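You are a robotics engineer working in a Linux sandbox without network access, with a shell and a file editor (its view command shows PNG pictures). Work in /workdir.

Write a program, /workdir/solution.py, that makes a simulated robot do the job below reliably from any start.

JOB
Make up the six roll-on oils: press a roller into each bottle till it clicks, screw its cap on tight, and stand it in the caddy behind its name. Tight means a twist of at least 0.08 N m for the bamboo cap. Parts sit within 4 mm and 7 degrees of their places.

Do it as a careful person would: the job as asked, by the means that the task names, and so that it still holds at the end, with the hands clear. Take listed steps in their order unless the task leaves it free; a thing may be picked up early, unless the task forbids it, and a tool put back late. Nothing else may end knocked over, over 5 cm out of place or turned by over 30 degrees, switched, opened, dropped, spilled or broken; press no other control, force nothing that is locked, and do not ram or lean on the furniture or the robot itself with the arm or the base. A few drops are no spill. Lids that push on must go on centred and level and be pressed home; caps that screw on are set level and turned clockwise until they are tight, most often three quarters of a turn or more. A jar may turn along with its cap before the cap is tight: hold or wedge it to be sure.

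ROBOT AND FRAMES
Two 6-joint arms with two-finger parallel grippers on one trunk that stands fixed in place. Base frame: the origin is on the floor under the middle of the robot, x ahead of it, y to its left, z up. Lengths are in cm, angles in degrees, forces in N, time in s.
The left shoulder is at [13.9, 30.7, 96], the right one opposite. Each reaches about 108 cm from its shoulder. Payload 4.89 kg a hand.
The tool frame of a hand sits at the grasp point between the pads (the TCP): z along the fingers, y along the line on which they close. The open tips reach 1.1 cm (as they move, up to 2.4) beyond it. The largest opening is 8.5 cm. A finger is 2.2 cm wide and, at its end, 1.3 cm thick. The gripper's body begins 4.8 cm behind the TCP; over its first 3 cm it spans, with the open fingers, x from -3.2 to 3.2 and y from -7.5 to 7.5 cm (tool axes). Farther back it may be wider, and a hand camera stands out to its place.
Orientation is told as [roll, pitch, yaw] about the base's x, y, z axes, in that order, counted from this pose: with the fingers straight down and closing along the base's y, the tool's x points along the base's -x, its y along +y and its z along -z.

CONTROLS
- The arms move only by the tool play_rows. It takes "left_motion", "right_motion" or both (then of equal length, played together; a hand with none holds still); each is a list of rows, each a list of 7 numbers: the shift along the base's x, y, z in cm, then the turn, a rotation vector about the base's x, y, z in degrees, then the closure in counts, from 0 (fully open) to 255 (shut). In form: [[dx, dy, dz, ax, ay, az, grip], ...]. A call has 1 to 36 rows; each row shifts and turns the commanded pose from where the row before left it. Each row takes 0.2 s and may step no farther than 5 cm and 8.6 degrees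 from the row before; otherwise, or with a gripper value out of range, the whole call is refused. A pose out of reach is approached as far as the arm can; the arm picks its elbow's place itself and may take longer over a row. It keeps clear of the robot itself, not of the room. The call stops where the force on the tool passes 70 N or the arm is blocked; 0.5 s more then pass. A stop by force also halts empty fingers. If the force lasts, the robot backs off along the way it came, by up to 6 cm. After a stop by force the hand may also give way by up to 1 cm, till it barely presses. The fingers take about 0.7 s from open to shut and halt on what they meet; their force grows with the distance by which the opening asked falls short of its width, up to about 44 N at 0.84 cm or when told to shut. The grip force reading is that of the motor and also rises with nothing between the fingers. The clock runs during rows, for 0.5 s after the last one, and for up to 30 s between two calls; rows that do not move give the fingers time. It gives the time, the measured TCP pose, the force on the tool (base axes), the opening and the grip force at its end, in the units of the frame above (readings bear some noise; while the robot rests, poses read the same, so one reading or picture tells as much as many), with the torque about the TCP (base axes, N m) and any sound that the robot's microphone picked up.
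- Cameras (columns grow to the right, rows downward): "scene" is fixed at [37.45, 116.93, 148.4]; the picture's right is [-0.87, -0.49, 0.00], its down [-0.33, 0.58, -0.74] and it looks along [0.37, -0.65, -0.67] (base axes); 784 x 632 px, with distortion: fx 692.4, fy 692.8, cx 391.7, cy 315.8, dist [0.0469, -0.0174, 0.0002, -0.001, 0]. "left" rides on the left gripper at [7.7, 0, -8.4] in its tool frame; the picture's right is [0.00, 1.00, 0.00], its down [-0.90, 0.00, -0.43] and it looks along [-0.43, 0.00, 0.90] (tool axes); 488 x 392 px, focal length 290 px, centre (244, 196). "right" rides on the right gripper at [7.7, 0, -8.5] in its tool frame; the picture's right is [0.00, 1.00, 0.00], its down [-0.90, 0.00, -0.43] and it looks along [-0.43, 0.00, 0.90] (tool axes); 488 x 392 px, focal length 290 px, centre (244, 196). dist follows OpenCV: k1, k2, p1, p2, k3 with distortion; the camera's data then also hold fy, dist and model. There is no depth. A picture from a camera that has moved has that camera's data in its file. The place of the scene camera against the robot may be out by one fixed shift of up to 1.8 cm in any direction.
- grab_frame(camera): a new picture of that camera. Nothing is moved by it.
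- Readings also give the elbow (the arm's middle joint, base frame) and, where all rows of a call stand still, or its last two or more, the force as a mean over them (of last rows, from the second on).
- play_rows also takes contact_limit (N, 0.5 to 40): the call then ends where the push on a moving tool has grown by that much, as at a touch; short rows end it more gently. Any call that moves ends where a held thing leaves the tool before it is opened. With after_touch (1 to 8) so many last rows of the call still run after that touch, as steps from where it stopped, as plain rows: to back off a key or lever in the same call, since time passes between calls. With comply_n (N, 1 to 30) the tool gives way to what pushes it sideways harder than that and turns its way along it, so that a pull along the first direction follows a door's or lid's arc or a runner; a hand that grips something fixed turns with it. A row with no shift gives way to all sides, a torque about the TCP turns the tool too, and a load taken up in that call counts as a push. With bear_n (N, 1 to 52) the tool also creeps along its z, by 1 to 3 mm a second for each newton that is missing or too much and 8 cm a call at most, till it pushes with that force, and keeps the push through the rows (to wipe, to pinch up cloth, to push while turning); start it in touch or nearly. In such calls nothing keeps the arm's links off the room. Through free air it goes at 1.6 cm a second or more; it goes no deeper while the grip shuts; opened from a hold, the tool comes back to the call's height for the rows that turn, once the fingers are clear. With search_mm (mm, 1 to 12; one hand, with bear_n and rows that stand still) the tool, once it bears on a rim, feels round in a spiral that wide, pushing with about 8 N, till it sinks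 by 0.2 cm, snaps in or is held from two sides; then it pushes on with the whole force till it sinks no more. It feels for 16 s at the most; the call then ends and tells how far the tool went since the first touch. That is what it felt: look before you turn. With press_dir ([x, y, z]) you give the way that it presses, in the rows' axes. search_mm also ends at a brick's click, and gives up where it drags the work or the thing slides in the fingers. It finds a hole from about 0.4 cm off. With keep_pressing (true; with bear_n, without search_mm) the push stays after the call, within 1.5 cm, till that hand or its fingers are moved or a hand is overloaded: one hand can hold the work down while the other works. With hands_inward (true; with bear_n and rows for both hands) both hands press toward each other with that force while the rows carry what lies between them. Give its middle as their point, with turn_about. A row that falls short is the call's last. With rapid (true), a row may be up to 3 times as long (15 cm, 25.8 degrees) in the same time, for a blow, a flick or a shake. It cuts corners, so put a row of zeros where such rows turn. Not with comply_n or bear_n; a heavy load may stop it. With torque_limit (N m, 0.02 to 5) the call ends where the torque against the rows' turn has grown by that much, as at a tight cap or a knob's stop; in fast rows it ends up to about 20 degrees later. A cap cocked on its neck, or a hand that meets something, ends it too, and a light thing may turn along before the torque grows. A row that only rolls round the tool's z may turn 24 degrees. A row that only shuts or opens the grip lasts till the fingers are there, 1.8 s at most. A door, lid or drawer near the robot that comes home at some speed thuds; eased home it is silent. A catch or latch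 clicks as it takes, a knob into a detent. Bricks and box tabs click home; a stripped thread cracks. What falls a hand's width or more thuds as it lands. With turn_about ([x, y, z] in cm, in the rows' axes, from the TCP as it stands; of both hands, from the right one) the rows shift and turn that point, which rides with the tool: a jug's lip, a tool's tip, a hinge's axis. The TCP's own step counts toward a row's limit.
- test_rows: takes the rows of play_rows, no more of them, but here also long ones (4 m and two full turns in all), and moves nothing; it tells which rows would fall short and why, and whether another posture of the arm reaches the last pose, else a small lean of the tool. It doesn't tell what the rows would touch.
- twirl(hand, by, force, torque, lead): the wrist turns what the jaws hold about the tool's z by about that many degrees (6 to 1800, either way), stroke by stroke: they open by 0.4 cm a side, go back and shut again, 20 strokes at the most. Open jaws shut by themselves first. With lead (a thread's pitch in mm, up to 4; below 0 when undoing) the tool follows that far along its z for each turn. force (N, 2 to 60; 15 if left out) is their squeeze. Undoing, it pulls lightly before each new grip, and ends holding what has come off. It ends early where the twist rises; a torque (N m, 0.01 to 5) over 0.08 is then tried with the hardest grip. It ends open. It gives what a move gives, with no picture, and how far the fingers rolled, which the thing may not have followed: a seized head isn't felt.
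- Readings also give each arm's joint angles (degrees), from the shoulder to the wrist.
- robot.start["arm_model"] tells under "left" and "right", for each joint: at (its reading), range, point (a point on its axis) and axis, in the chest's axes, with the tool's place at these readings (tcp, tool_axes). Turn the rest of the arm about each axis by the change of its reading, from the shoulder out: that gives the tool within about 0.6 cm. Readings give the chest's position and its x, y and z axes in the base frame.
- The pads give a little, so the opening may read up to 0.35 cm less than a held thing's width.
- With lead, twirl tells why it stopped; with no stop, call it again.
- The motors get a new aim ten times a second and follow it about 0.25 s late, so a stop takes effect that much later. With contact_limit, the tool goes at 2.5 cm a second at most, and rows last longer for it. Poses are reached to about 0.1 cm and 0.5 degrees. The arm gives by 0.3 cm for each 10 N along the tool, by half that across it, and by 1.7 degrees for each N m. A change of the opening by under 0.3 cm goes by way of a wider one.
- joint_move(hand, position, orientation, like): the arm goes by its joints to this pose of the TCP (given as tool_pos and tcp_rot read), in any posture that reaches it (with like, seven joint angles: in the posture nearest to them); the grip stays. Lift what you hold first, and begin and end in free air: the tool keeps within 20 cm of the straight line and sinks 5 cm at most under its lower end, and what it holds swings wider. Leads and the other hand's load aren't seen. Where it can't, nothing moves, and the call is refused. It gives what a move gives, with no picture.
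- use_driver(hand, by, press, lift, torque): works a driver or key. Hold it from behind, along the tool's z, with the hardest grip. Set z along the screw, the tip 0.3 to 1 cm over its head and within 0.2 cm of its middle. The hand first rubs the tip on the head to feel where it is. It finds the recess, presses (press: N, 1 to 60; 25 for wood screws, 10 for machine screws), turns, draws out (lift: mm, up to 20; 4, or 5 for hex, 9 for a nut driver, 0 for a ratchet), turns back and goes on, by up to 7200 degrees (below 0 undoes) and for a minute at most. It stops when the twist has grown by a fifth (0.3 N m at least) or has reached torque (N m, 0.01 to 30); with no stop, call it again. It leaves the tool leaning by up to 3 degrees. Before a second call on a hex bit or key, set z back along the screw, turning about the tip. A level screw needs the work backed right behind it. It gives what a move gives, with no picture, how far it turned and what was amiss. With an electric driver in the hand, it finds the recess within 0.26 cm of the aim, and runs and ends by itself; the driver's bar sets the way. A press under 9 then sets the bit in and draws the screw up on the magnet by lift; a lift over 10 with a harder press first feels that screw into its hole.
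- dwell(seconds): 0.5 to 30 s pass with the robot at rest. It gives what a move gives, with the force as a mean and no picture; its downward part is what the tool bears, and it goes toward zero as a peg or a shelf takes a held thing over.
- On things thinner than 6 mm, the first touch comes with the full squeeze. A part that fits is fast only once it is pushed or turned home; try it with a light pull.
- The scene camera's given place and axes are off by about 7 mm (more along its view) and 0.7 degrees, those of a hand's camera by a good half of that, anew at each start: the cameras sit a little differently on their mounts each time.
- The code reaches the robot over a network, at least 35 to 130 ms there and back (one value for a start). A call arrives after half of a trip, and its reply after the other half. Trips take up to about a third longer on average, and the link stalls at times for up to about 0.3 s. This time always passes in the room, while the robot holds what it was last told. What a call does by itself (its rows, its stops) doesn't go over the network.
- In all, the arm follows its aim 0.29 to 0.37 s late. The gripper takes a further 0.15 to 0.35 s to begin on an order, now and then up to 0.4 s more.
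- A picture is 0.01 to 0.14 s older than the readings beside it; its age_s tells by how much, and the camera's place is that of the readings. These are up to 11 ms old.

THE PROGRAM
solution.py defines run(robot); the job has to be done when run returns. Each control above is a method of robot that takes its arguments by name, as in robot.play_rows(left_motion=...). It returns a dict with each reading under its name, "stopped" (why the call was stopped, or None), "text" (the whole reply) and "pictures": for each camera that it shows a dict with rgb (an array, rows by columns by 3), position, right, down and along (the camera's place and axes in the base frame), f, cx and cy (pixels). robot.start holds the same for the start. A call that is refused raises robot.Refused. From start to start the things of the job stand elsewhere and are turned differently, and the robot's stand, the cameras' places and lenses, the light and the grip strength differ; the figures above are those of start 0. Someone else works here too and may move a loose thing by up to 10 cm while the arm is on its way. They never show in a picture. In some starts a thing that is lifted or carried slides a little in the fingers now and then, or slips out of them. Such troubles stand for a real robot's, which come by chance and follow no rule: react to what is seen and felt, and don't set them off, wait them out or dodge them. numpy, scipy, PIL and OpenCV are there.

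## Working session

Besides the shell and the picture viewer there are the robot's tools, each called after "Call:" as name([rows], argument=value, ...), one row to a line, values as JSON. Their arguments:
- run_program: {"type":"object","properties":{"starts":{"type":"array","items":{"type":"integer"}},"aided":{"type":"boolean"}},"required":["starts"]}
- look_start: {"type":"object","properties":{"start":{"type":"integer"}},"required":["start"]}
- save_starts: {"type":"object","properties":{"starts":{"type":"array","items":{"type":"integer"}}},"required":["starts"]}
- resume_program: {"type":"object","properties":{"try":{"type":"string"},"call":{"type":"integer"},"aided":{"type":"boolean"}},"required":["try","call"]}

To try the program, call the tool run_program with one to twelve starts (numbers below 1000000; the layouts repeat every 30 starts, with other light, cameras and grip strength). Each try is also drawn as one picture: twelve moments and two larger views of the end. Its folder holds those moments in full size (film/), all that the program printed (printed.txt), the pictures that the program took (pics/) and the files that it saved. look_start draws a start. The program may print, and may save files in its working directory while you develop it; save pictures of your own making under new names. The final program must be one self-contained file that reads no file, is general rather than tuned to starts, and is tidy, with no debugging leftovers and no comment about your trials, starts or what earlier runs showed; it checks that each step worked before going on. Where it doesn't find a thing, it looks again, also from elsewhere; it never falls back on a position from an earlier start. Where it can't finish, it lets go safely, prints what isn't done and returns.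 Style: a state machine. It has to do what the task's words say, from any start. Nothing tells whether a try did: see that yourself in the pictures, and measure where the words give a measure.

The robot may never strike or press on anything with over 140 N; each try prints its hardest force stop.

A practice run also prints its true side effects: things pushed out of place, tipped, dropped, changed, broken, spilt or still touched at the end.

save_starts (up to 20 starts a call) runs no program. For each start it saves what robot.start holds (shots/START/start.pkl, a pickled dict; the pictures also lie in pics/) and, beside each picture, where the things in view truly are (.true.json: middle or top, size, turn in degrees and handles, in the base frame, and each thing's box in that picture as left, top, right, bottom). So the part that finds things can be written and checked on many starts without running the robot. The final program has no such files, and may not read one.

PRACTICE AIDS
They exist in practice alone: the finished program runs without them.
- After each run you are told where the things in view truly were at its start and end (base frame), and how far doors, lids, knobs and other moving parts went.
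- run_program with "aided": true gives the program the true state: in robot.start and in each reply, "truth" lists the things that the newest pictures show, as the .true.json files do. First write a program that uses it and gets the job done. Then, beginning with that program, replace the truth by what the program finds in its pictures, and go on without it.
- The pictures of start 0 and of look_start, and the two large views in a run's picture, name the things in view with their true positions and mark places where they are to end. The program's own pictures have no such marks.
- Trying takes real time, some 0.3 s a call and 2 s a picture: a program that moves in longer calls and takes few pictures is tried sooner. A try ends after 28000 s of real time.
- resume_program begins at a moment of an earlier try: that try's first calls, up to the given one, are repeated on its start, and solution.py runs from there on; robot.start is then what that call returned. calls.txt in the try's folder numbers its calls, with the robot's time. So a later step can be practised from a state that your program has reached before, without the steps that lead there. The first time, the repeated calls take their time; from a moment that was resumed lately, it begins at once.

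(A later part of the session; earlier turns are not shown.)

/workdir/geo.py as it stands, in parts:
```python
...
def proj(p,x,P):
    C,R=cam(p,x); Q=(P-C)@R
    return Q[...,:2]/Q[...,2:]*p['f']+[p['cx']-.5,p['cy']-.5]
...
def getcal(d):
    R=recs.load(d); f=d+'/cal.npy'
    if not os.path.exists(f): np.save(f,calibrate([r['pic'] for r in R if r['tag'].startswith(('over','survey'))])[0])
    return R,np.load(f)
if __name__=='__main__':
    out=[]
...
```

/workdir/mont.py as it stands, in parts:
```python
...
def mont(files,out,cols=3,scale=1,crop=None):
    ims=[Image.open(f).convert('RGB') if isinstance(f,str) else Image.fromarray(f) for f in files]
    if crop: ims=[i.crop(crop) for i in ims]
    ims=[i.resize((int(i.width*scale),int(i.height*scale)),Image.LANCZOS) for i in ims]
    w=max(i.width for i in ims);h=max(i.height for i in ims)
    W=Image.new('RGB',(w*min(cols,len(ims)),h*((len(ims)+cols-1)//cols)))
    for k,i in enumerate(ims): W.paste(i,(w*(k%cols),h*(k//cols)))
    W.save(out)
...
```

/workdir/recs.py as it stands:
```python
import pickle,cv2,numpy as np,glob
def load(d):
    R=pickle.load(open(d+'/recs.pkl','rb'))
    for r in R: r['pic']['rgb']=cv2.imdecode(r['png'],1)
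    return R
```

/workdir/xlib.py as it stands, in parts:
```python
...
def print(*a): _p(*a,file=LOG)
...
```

View /workdir/v/a.png

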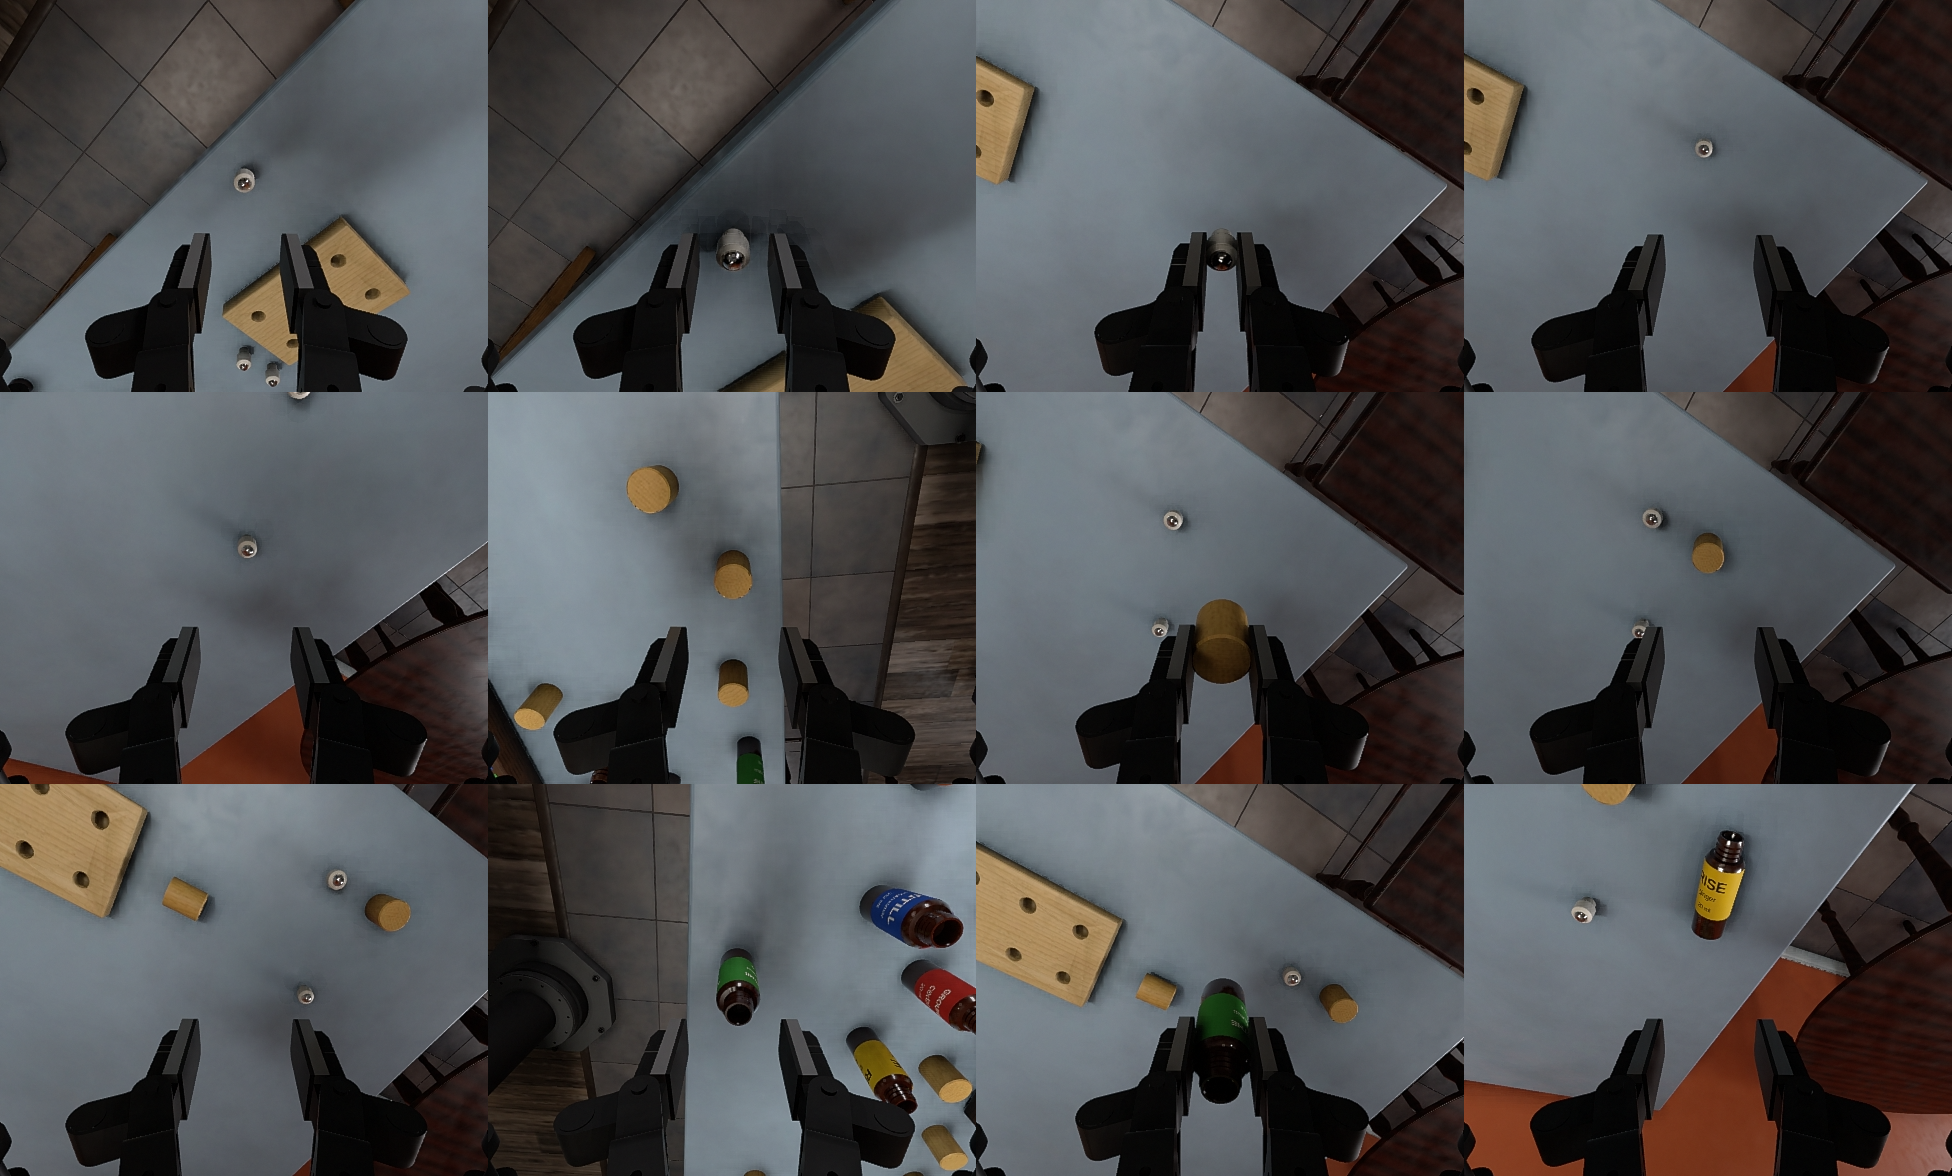

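```bash
cd /workdir
cat > f1.py <<'E'
import numpy as np, cv2, recs, mont, geo, glob
def feats(p,x):
    C,R=geo.cam(p,x); h,w=p['rgb'].shape[:2]
    v,u=np.mgrid[:h,:w]
    d=np.stack([(u-p['cx']+.5)/p['f'],(v-p['cy']+.5)/p['f'],np.ones((h,w))],-1)@R.T
    t=(74-C[2])/np.minimum(d[...,2],-1e-3); P=C+t[...,None]*d
    on=(P[...,0]>61)&(P[...,0]<100)&(P[...,1]>6)&(P[...,1]<115)
    L=np.log(cv2.GaussianBlur(p['rgb'].astype(np.float32),(0,0),.7)+6)
    F=np.stack([L[...,0]-L[...,2],L[...,1]-(L[...,0]+L[...,2])/2,L.mean(-1)],-1)
    m=on&(F[...,2]>3.6)
    T=np.median(F[m],0)
    D=F-T
    for it in range(2):
        k=(on&(np.abs(D[...,0])<(.2,.1)[it])&(np.abs(D[...,1])<.06)&(D[...,2]>-.5)).astype(np.float32)
        sm=lambda a:cv2.resize(cv2.GaussianBlur(cv2.resize(a,None,fx=.125,fy=.125,interpolation=cv2.INTER_AREA),(0,0),(5,2)[it]),(w,h))
        B=(sm(F*k[...,None])+.01*(F-D))/(sm(k)[...,None]+.01)
        D=(F-B).astype(np.float32)
    return D,T,on
if __name__=='__main__':
    out=[]
    for s,i in ((8,1),(8,10),(10,2),(12,5),(13,17),(15,4)):
        R,x=geo.getcal(f'runs/009_start{s}')
        D,T,on=feats(R[i]['pic'],x); print(T)
        g=lambda a:np.repeat(np.clip(a,0,255).astype(np.uint8)[...,None],3,-1)
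        out+=[R[i]['pic']['rgb'],g(100+D[...,0]*300),g(128+D[...,1]*500),g(160+D[...,2]*120)]
    mont.mont(out[:16],'v/a.png',4)
    for d in sorted(glob.glob('runs/00[79]_*')):
        R,x=geo.getcal(d); print(d,x,np.round([feats(r['pic'],x)[1] for r in R[:10]],2).mean(0))
E
python f1.py
```

```text
[-0.13  0.01  4.91]
[-0.12  0.01  4.75]
[-0.17 -0.01  4.89]
[-0.31  0.02  4.7 ]
[-0.22  0.03  4.84]
[-0.23  0.    4.86]
runs/007_start1 [0.02 0.13 0.28 0.33 0.41 0.19] [-0.18  0.01  4.79]
runs/007_start2 [ 0.06 -0.26  0.37 -0.33  0.11 -0.07] [-0.18  0.01  4.94]
runs/007_start3 [ 0.3   0.12 -0.04 -0.01 -0.16  0.09] [-0.22  0.03  4.98]
runs/007_start4 [-0.06 -0.25  0.08 -0.23  0.14 -0.47] [-0.07  0.02  4.94]
runs/007_start5 [-0.02  0.33 -0.36  0.1   0.11 -0.13] [-0.14  0.01  4.88]
runs/007_start6 [-0.26  0.04 -0.73 -0.36  0.07  0.01] [-0.05  0.    4.92]
runs/009_start10 [ 0.15  0.1  -0.08 -0.23 -0.15 -0.25] [-0.16 -0.01  4.9 ]
runs/009_start11 [ 0.25  0.25  0.05  0.25  0.12 -0.28] [-0.12  0.02  4.83]
runs/009_start12 [ 0.29  0.19 -0.7  -0.29  0.11 -0.06] [-0.3   0.02  4.84]
runs/009_start13 [-0.32 -0.23  0.12 -0.38 -0.07  0.39] [-0.21  0.03  4.9 ]
runs/009_start14 [ 0.17  0.08 -0.02 -0.01 -0.23  0.18] [-0.15  0.01  4.61]
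runs/009_start15 [ 0.1  -0.13  0.6   0.15  0.34  0.45] [-0.21  0.01  4.87]
runs/009_start16 [-0.33 -0.19  0.78 -0.   -0.5   0.22] [-0.03 -0.01  4.79]
runs/009_start7 [-0.08  0.03 -0.54  0.37  0.31 -0.15] [-0.26  0.    4.91]
runs/009_start8 [-0.06 -0.23 -0.44  0.29 -0.13 -0.28] [-0.12  0.01  4.84]
runs/009_start9 [ 0.48 -0.03  0.7  -0.26  0.22 -0.03] [-0.01  0.    4.74]
```

View /workdir/v/a.png

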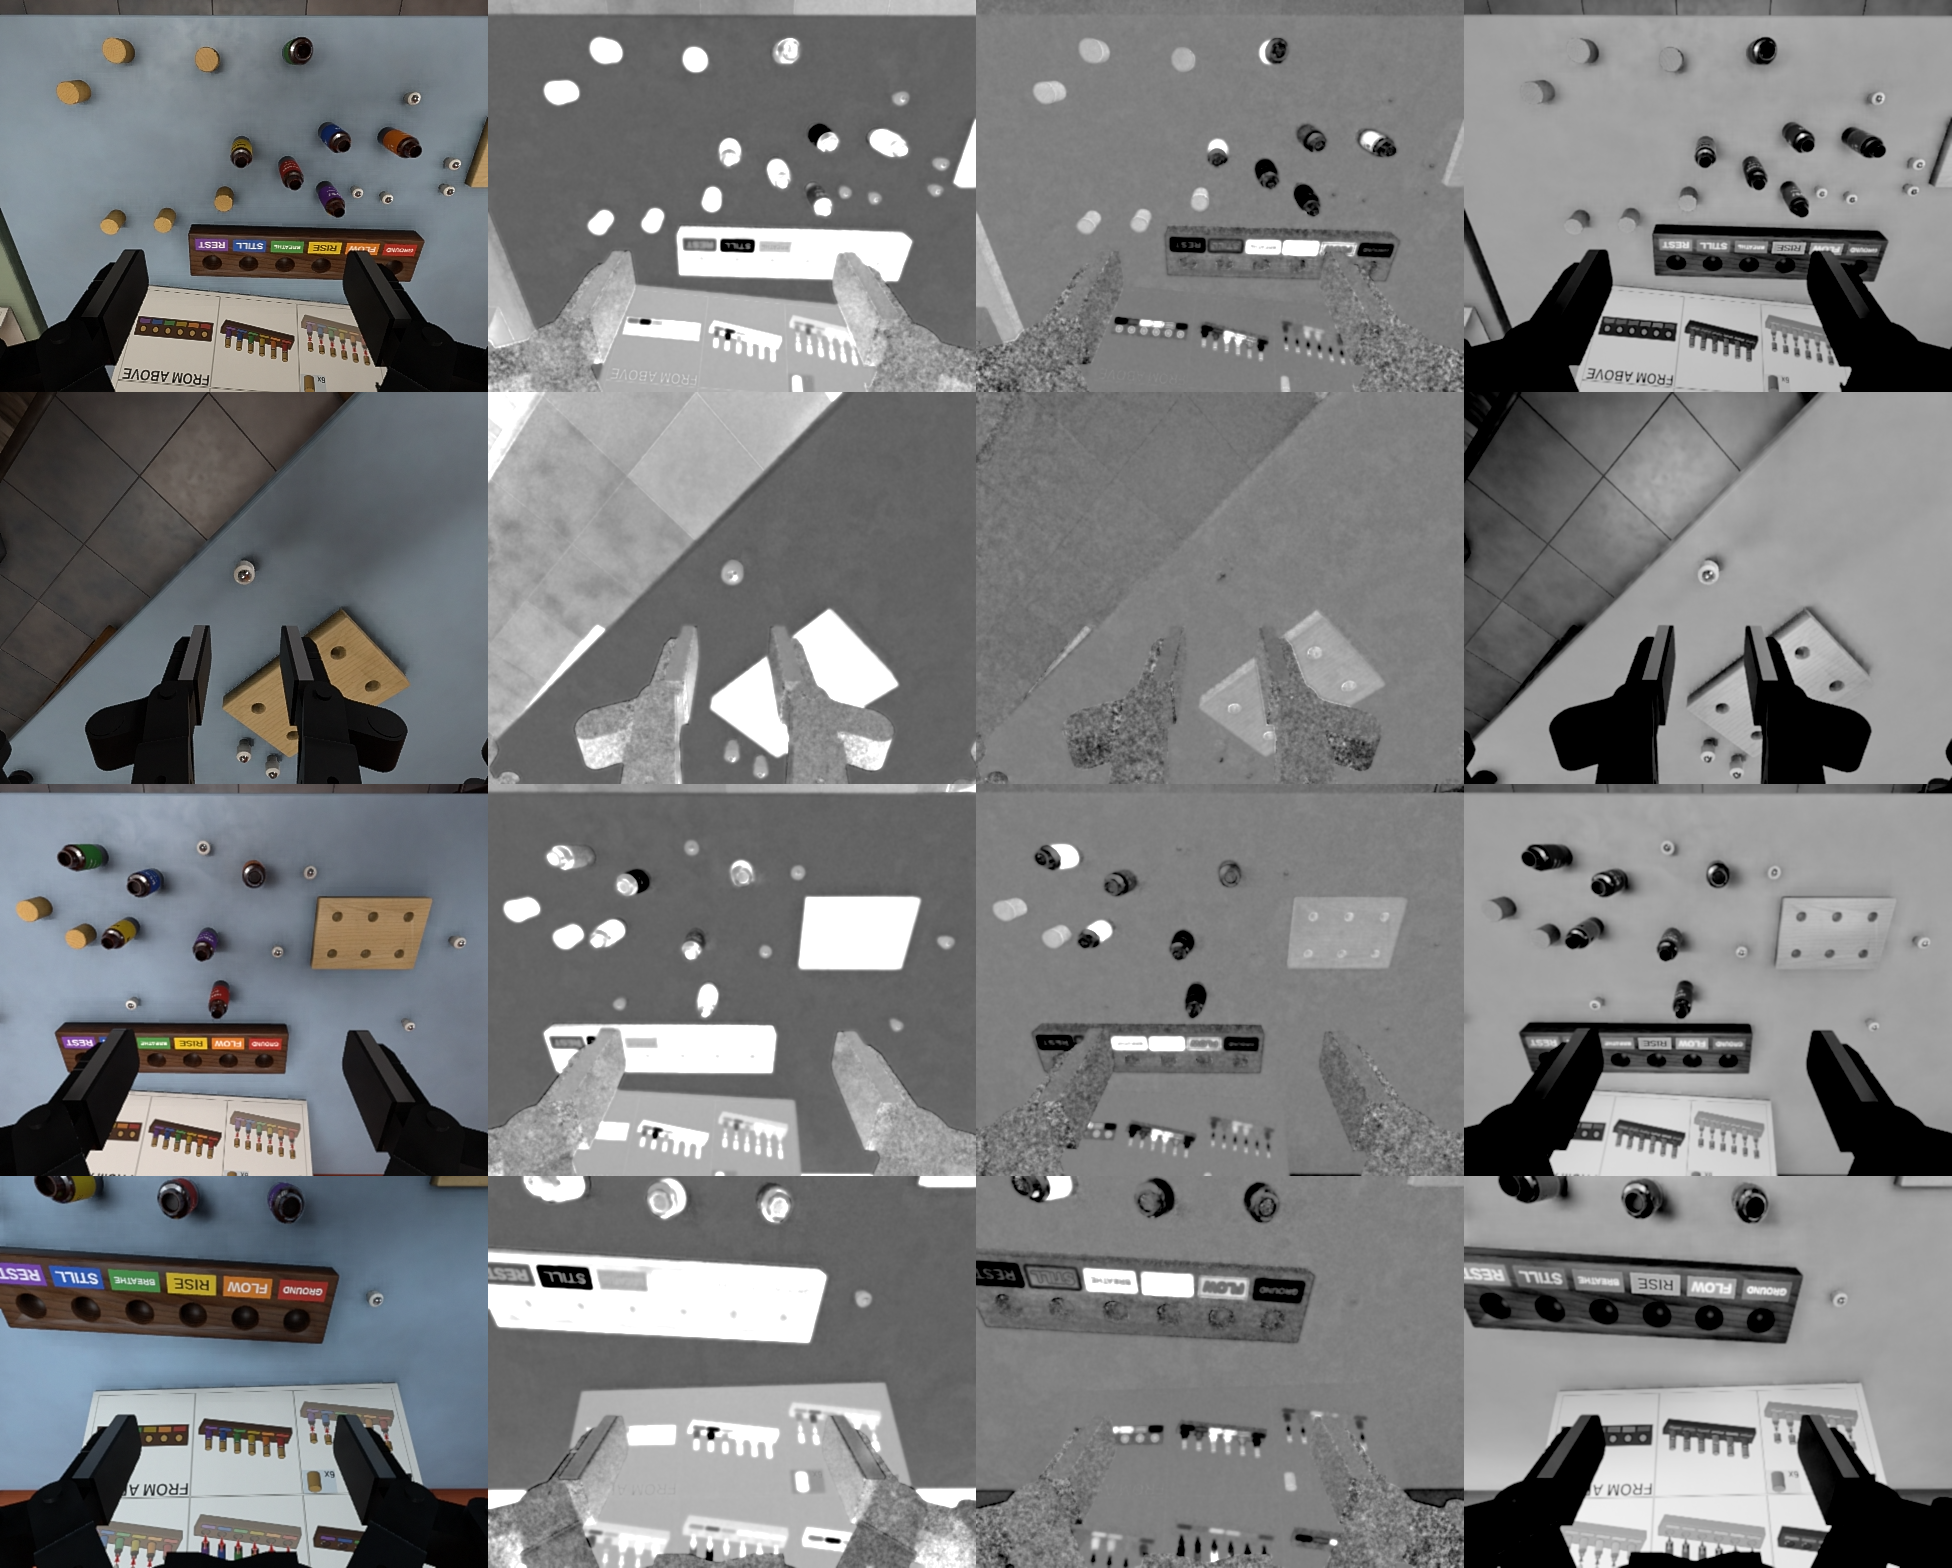

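```bash
cd /workdir && cat > f2.py <<'E'
from f1 import *
import collections
S=collections.defaultdict(list)
names='red orange yellow green blue purple'.split()
def look(D,p,x,P):
    uv=geo.proj(p,x,P); ok=(uv[:,0]>3)&(uv[:,0]<484)&(uv[:,1]>3)&(uv[:,1]<235)
    if ok.all(): return np.median(D[np.round(uv[:,1]).astype(int),np.round(uv[:,0]).astype(int)],0)
for d in sorted(glob.glob('runs/00[79]_*')):
    R,x=geo.getcal(d)
    for r in R[:10]:
        p=r['pic']; D,T,on=feats(p,x); C,_=geo.cam(p,x)
        for t in r['truth']:
            c=np.array(t['centre']); az=np.arctan2(*(C-c)[1::-1]); a=az+np.linspace(-1,1,9); ring=np.c_[np.cos(a),np.sin(a),0*a]
            far=np.hypot(*(C-c)[:2])>10
            def add(k,P):
                v=look(D,p,x,P)
                if v is not None: S[k].append(v)
            if 'cap' in t['name']:
                add('cap top',c+[0,0,1.5]+.6*ring)
                if far: add('cap side',c+1.3*ring)
            elif 'roller' in t['name']:
                add('roller',c+[0,0,.5]+.65*ring); add('ball',c+[0,0,1]+.2*ring)
                if far: add('roller side',c+[0,0,0]+.75*ring)
            elif 'bottle' in t['name']:
                if far:
                    add('b '+t['name'].split()[0],c+1.3*ring); add('glass low',c+1.3*ring-[0,0,3]);add('glass neck',c+.8*ring+[0,0,3])
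            elif 'caddy' in t['name']:
                y=np.radians(t['yaw']); u=np.array([np.cos(y),np.sin(y),0]); v=np.array([-u[1],u[0],0])
                for i in range(6):
                    add('c '+names[i],c+[0,0,1.6]+np.outer((i-2.5)*5.6+np.linspace(-2,2,9),u)-2.9*v)
                    add('walnut',c+[0,0,1.6]+np.outer((i-2.5)*5.6+np.linspace(-2,2,9),u)+3.3*v)
                    add('hole',c+[0,0,1.6]+(i-2.5)*5.6*u+1.2*v+.5*ring)
for k in sorted(S):
    a=np.array(S[k]); print('%-12s'%k,len(a),*[np.percentile(a[:,i],[3,50,97]).round(2) for i in range(3)])
E
python f2.py
python -c "
import recs,mont,pickle,numpy as np,glob,cv2,geo
from PIL import Image
out=[]
for s in range(7,17):
    R,x=geo.getcal(f'runs/009_start{s}')
    for r in R:
        if r['tag'].startswith('fallen'):
            k=r['tag'].split()[1]; q=np.array(r['last']['left_tool_pos'])
            for t in r['truth']:
                if k in t['name'] and t['tilt']>20 and r['last']['left_tool_pos'][2]<89:
                    u,v=geo.proj(r['pic'],x,np.array(t['centre'])).astype(int); m={'roller':25,'cap':35,'bottle':70}[k]
                    if m<u<488-m and m<v<392-m:
                        im=cv2.resize(r['pic']['rgb'][v-m:v+m,u-m:u+m],(240,240),interpolation=cv2.INTER_CUBIC)
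                        cv2.putText(im,f'{s} {t[\"tilt\"]} {t[\"yaw\"]} {t[\"centre\"][2]}',(3,15),0,.5,(255,255,0)); out.append(im)
mont.mont(out,'v/a.png',8); print(len(out))
mont.mont(['runs/008_start0/pics/121_right.png','runs/008_start0/pics/203_left.png','runs/004_start0/pics/058_right.png','runs/004_start0/pics/063_right.png','runs/004_start0/pics/077_right.png','runs/004_start0/pics/093_right.png'],'v/b.png',3,1.3)
"
```

```text
b blue       62 [-1.33 -0.98 -0.52] [-0.16 -0.1  -0.04] [-1.27 -0.95 -0.44]
b green      58 [-0.    0.18  0.32] [0.42 0.64 0.79] [-1.19 -0.92 -0.49]
b orange     63 [1.06 1.55 2.08] [-0.02  0.09  0.28] [-1.   -0.69 -0.3 ]
b purple     68 [-0.28 -0.11 -0.03] [-0.85 -0.59 -0.37] [-1.01 -0.59 -0.2 ]
b red        73 [0.92 1.33 1.72] [-0.65 -0.53 -0.33] [-1.33 -0.98 -0.53]
b yellow     64 [1.41 1.78 2.09] [0.46 0.6  0.75] [-0.89 -0.65 -0.39]
ball         340 [0.14 0.24 0.42] [-0.07 -0.02 -0.  ] [-0.57 -0.11  0.25]
c blue       54 [-1.01 -0.84 -0.57] [-0.11 -0.07 -0.04] [-0.42 -0.29 -0.14]
c green      51 [0.27 0.32 0.37] [0.57 0.65 0.71] [-0.27 -0.21 -0.15]
c orange     56 [1.33 1.74 2.13] [0.05 0.19 0.37] [-0.2  -0.07  0.08]
c purple     58 [-0.06 -0.02  0.04] [-0.71 -0.59 -0.42] [-0.2  -0.08  0.04]
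c red        62 [1.34 1.56 1.75] [-0.54 -0.49 -0.41] [-0.52 -0.41 -0.3 ]
c yellow     45 [1.51 1.76 1.94] [0.46 0.56 0.65] [0.   0.07 0.17]
cap side     178 [0.69 0.86 1.01] [0.08 0.13 0.17] [-0.97 -0.67 -0.27]
cap top      220 [0.76 0.9  1.01] [0.09 0.13 0.16] [-0.07 -0.01  0.07]
glass low    419 [-0.09  0.02  0.21] [-0.09 -0.04  0.  ] [-1.65 -1.25 -0.59]
glass neck   346 [0.34 0.6  1.13] [-0.25 -0.16 -0.08] [-1.96 -1.4  -1.03]
hole         297 [0.44 0.64 0.94] [-0.12 -0.07 -0.04] [-2.22 -1.58 -1.04]
roller       339 [0.16 0.24 0.3 ] [-0.01 -0.    0.01] [0.02 0.24 0.44]
roller side  273 [0.06 0.17 0.25] [-0.02  0.    0.02] [-0.54 -0.23  0.09]
walnut       271 [0.69 0.86 1.02] [-0.08 -0.05 -0.02] [-1.09 -0.85 -0.69]
48
```

View /workdir/v/a.png

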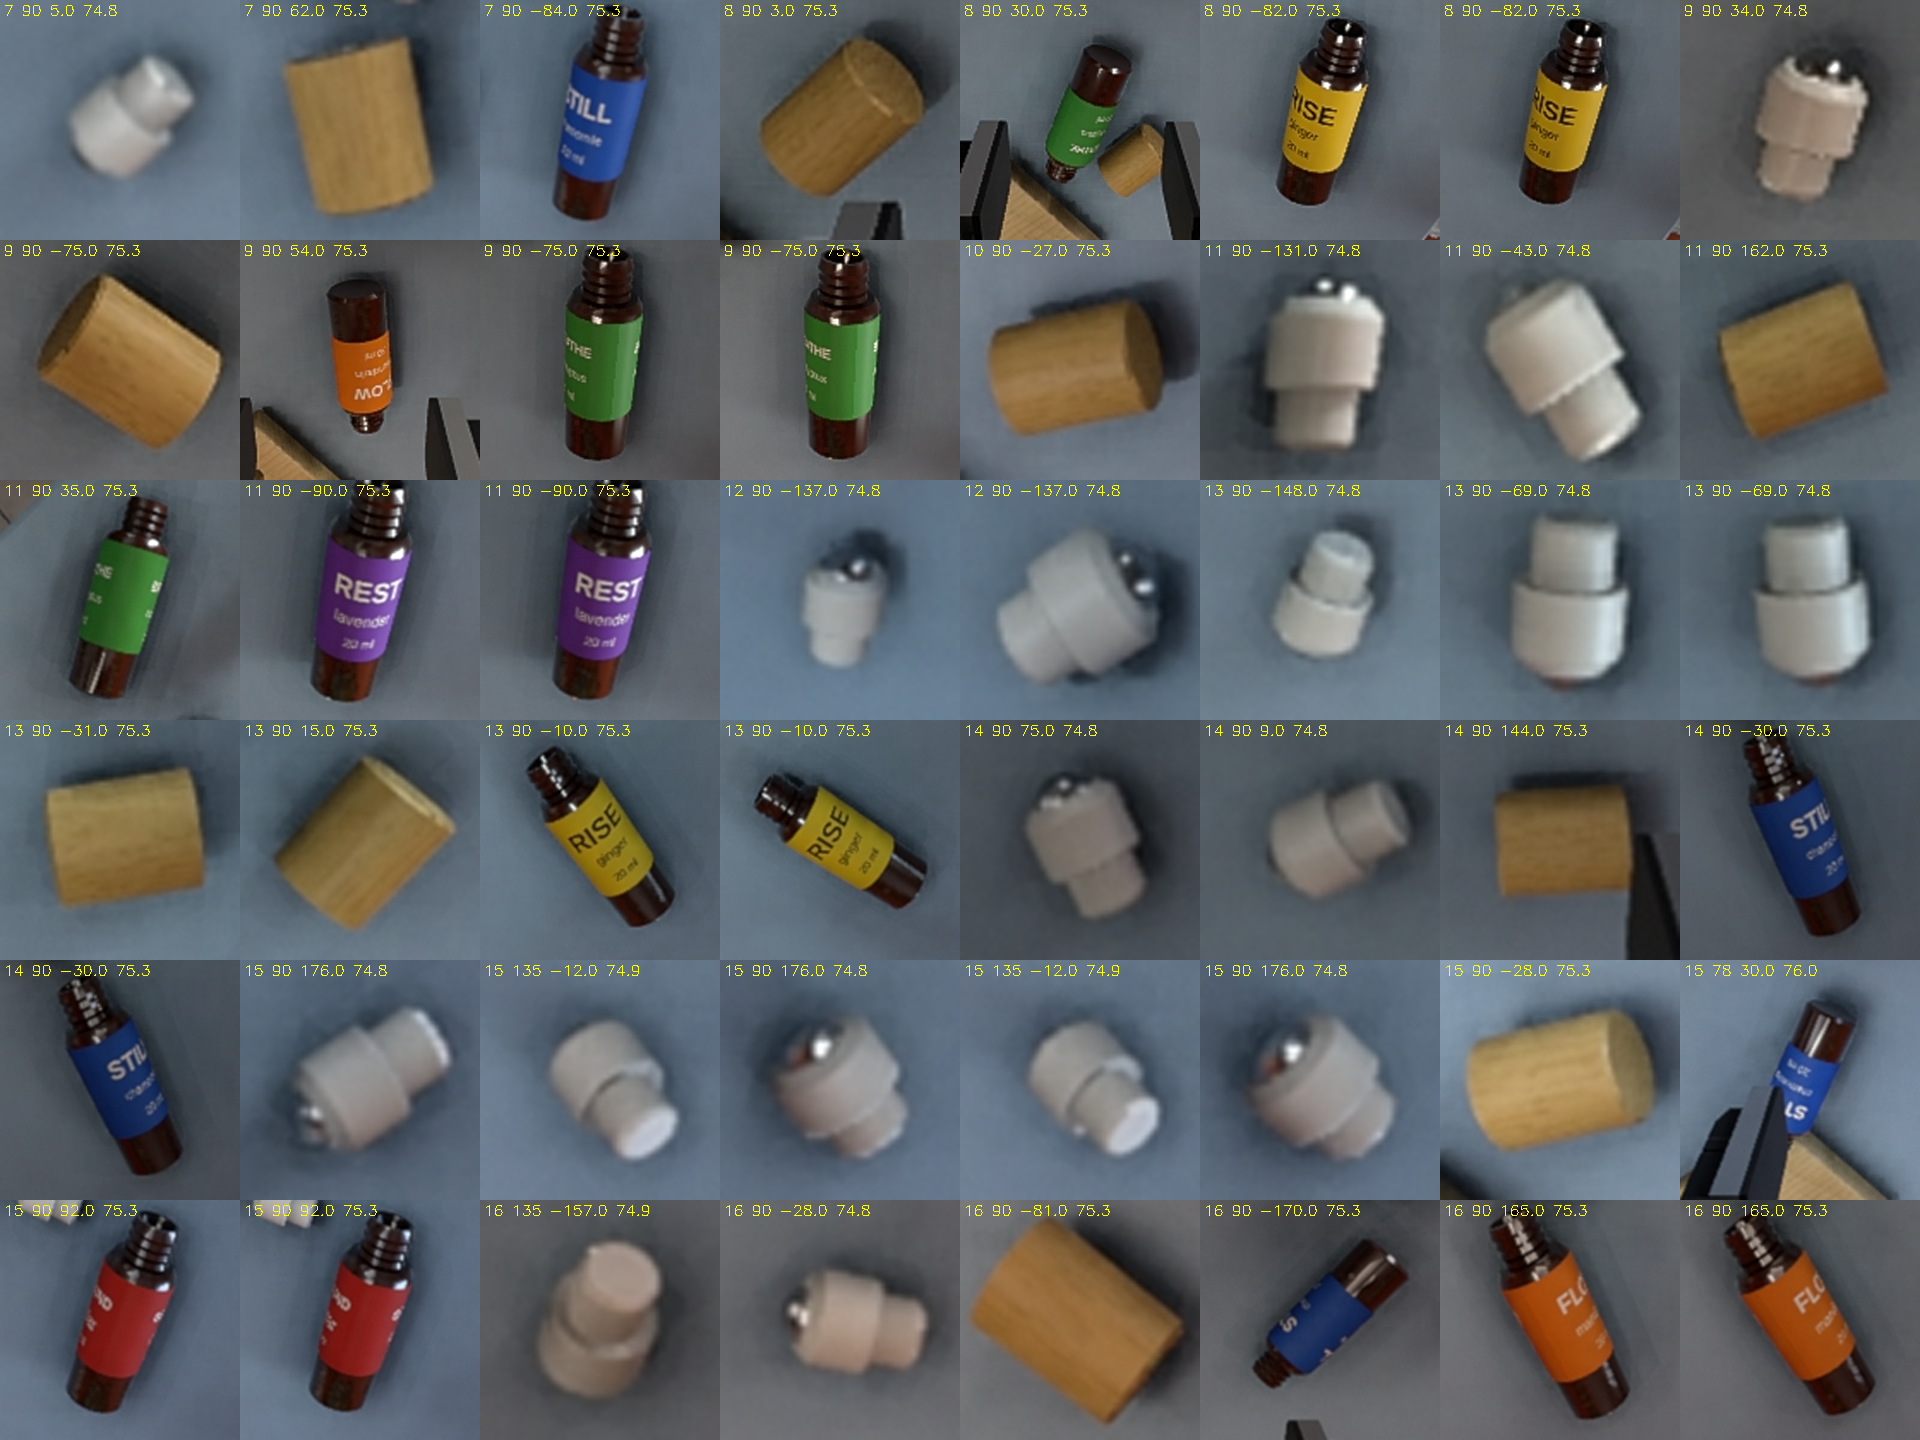

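View /workdir/v/b.png

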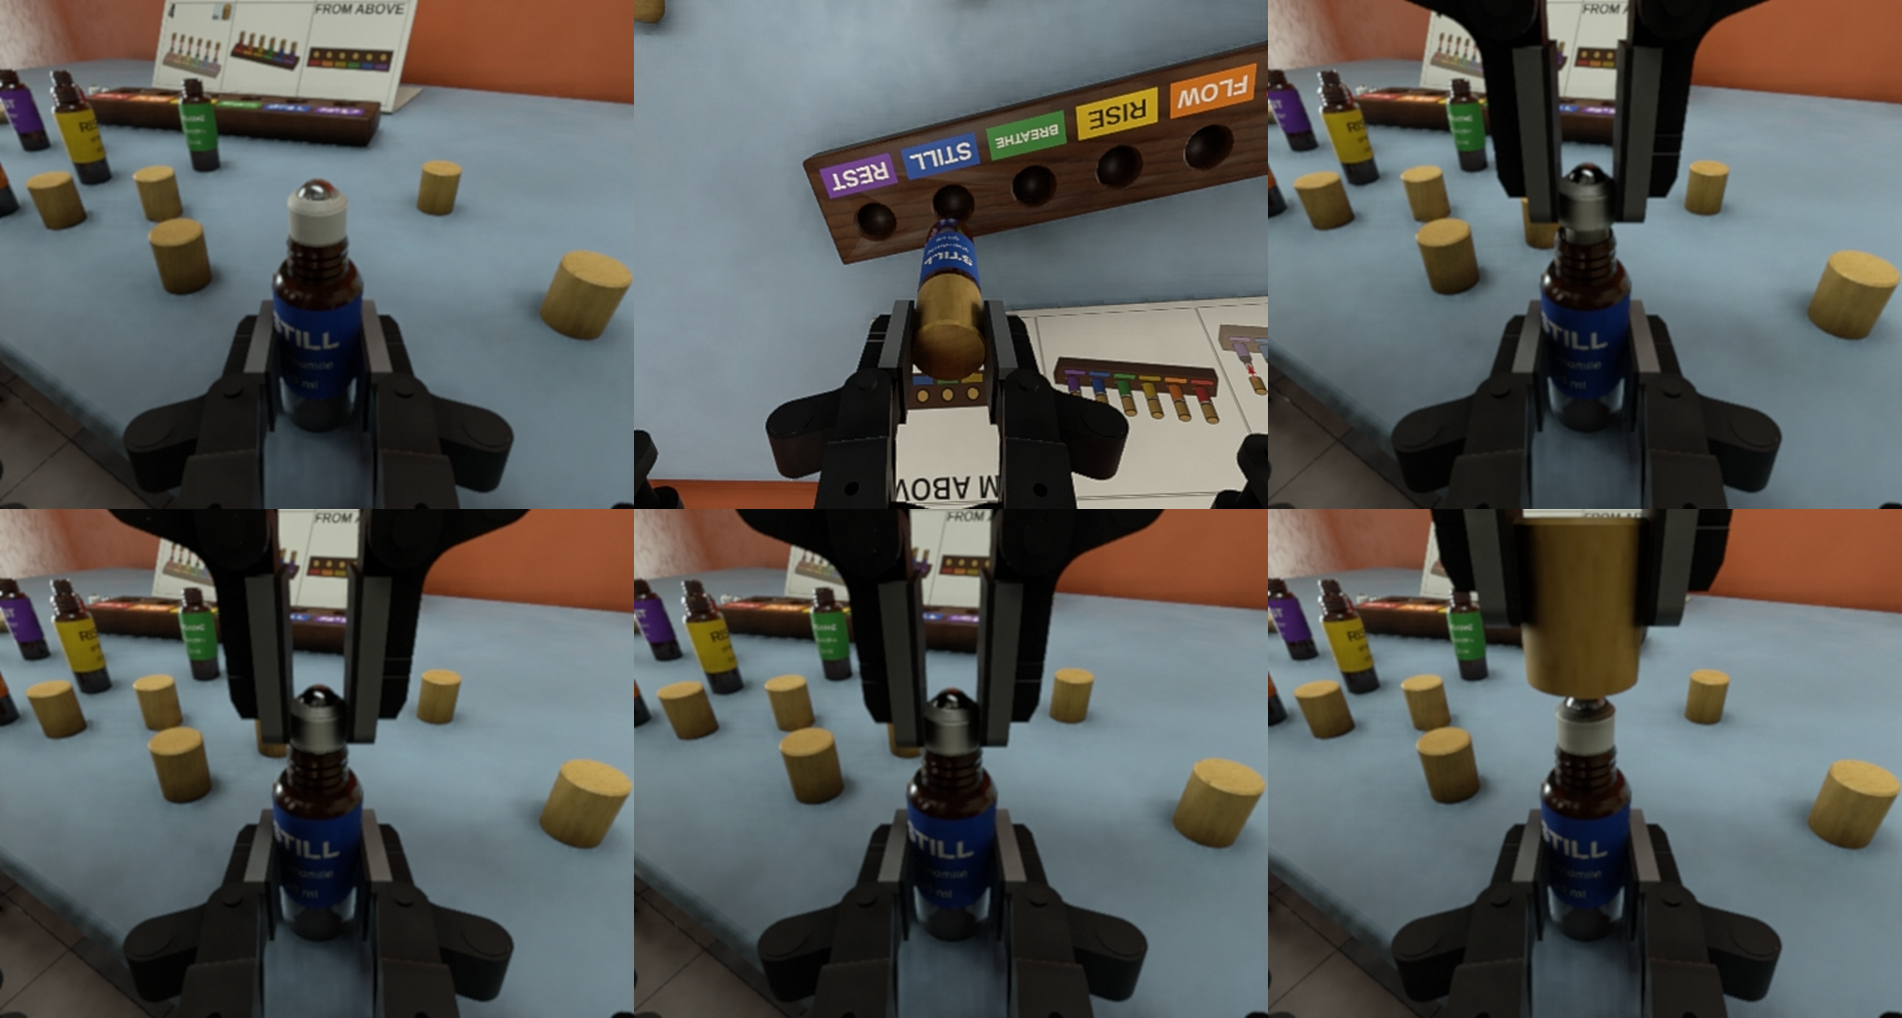

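```bash
cd /workdir && python -c "
import recs,mont,pickle,numpy as np,glob,cv2,geo
out=[]
for s in range(7,17):
    R,x=geo.getcal(f'runs/009_start{s}')
    for r in R:
        for t in r['truth']:
            if 'cap' in t['name'] and t['tilt']>20:
                C,_=geo.cam(r['pic'],x); dist=np.linalg.norm(C-t['centre'])
                u,v=geo.proj(r['pic'],x,np.array(t['centre'])).astype(int); m=int(800/dist)
                if m<u<488-m and m<v<300-m and dist<30:
                    im=cv2.resize(r['pic']['rgb'][v-m:v+m,u-m:u+m],(240,240),interpolation=cv2.INTER_CUBIC)
                    im=(255*(im/255.)**.7).astype(np.uint8)
                    cv2.putText(im,f'{s} {t[\"tilt\"]} {t[\"yaw\"]} {t[\"centre\"][0]}',(3,15),0,.5,(255,255,0)); out.append(im)
mont.mont(out[:56],'v/a.png',8); print(len(out))
"
```

```text
68
```

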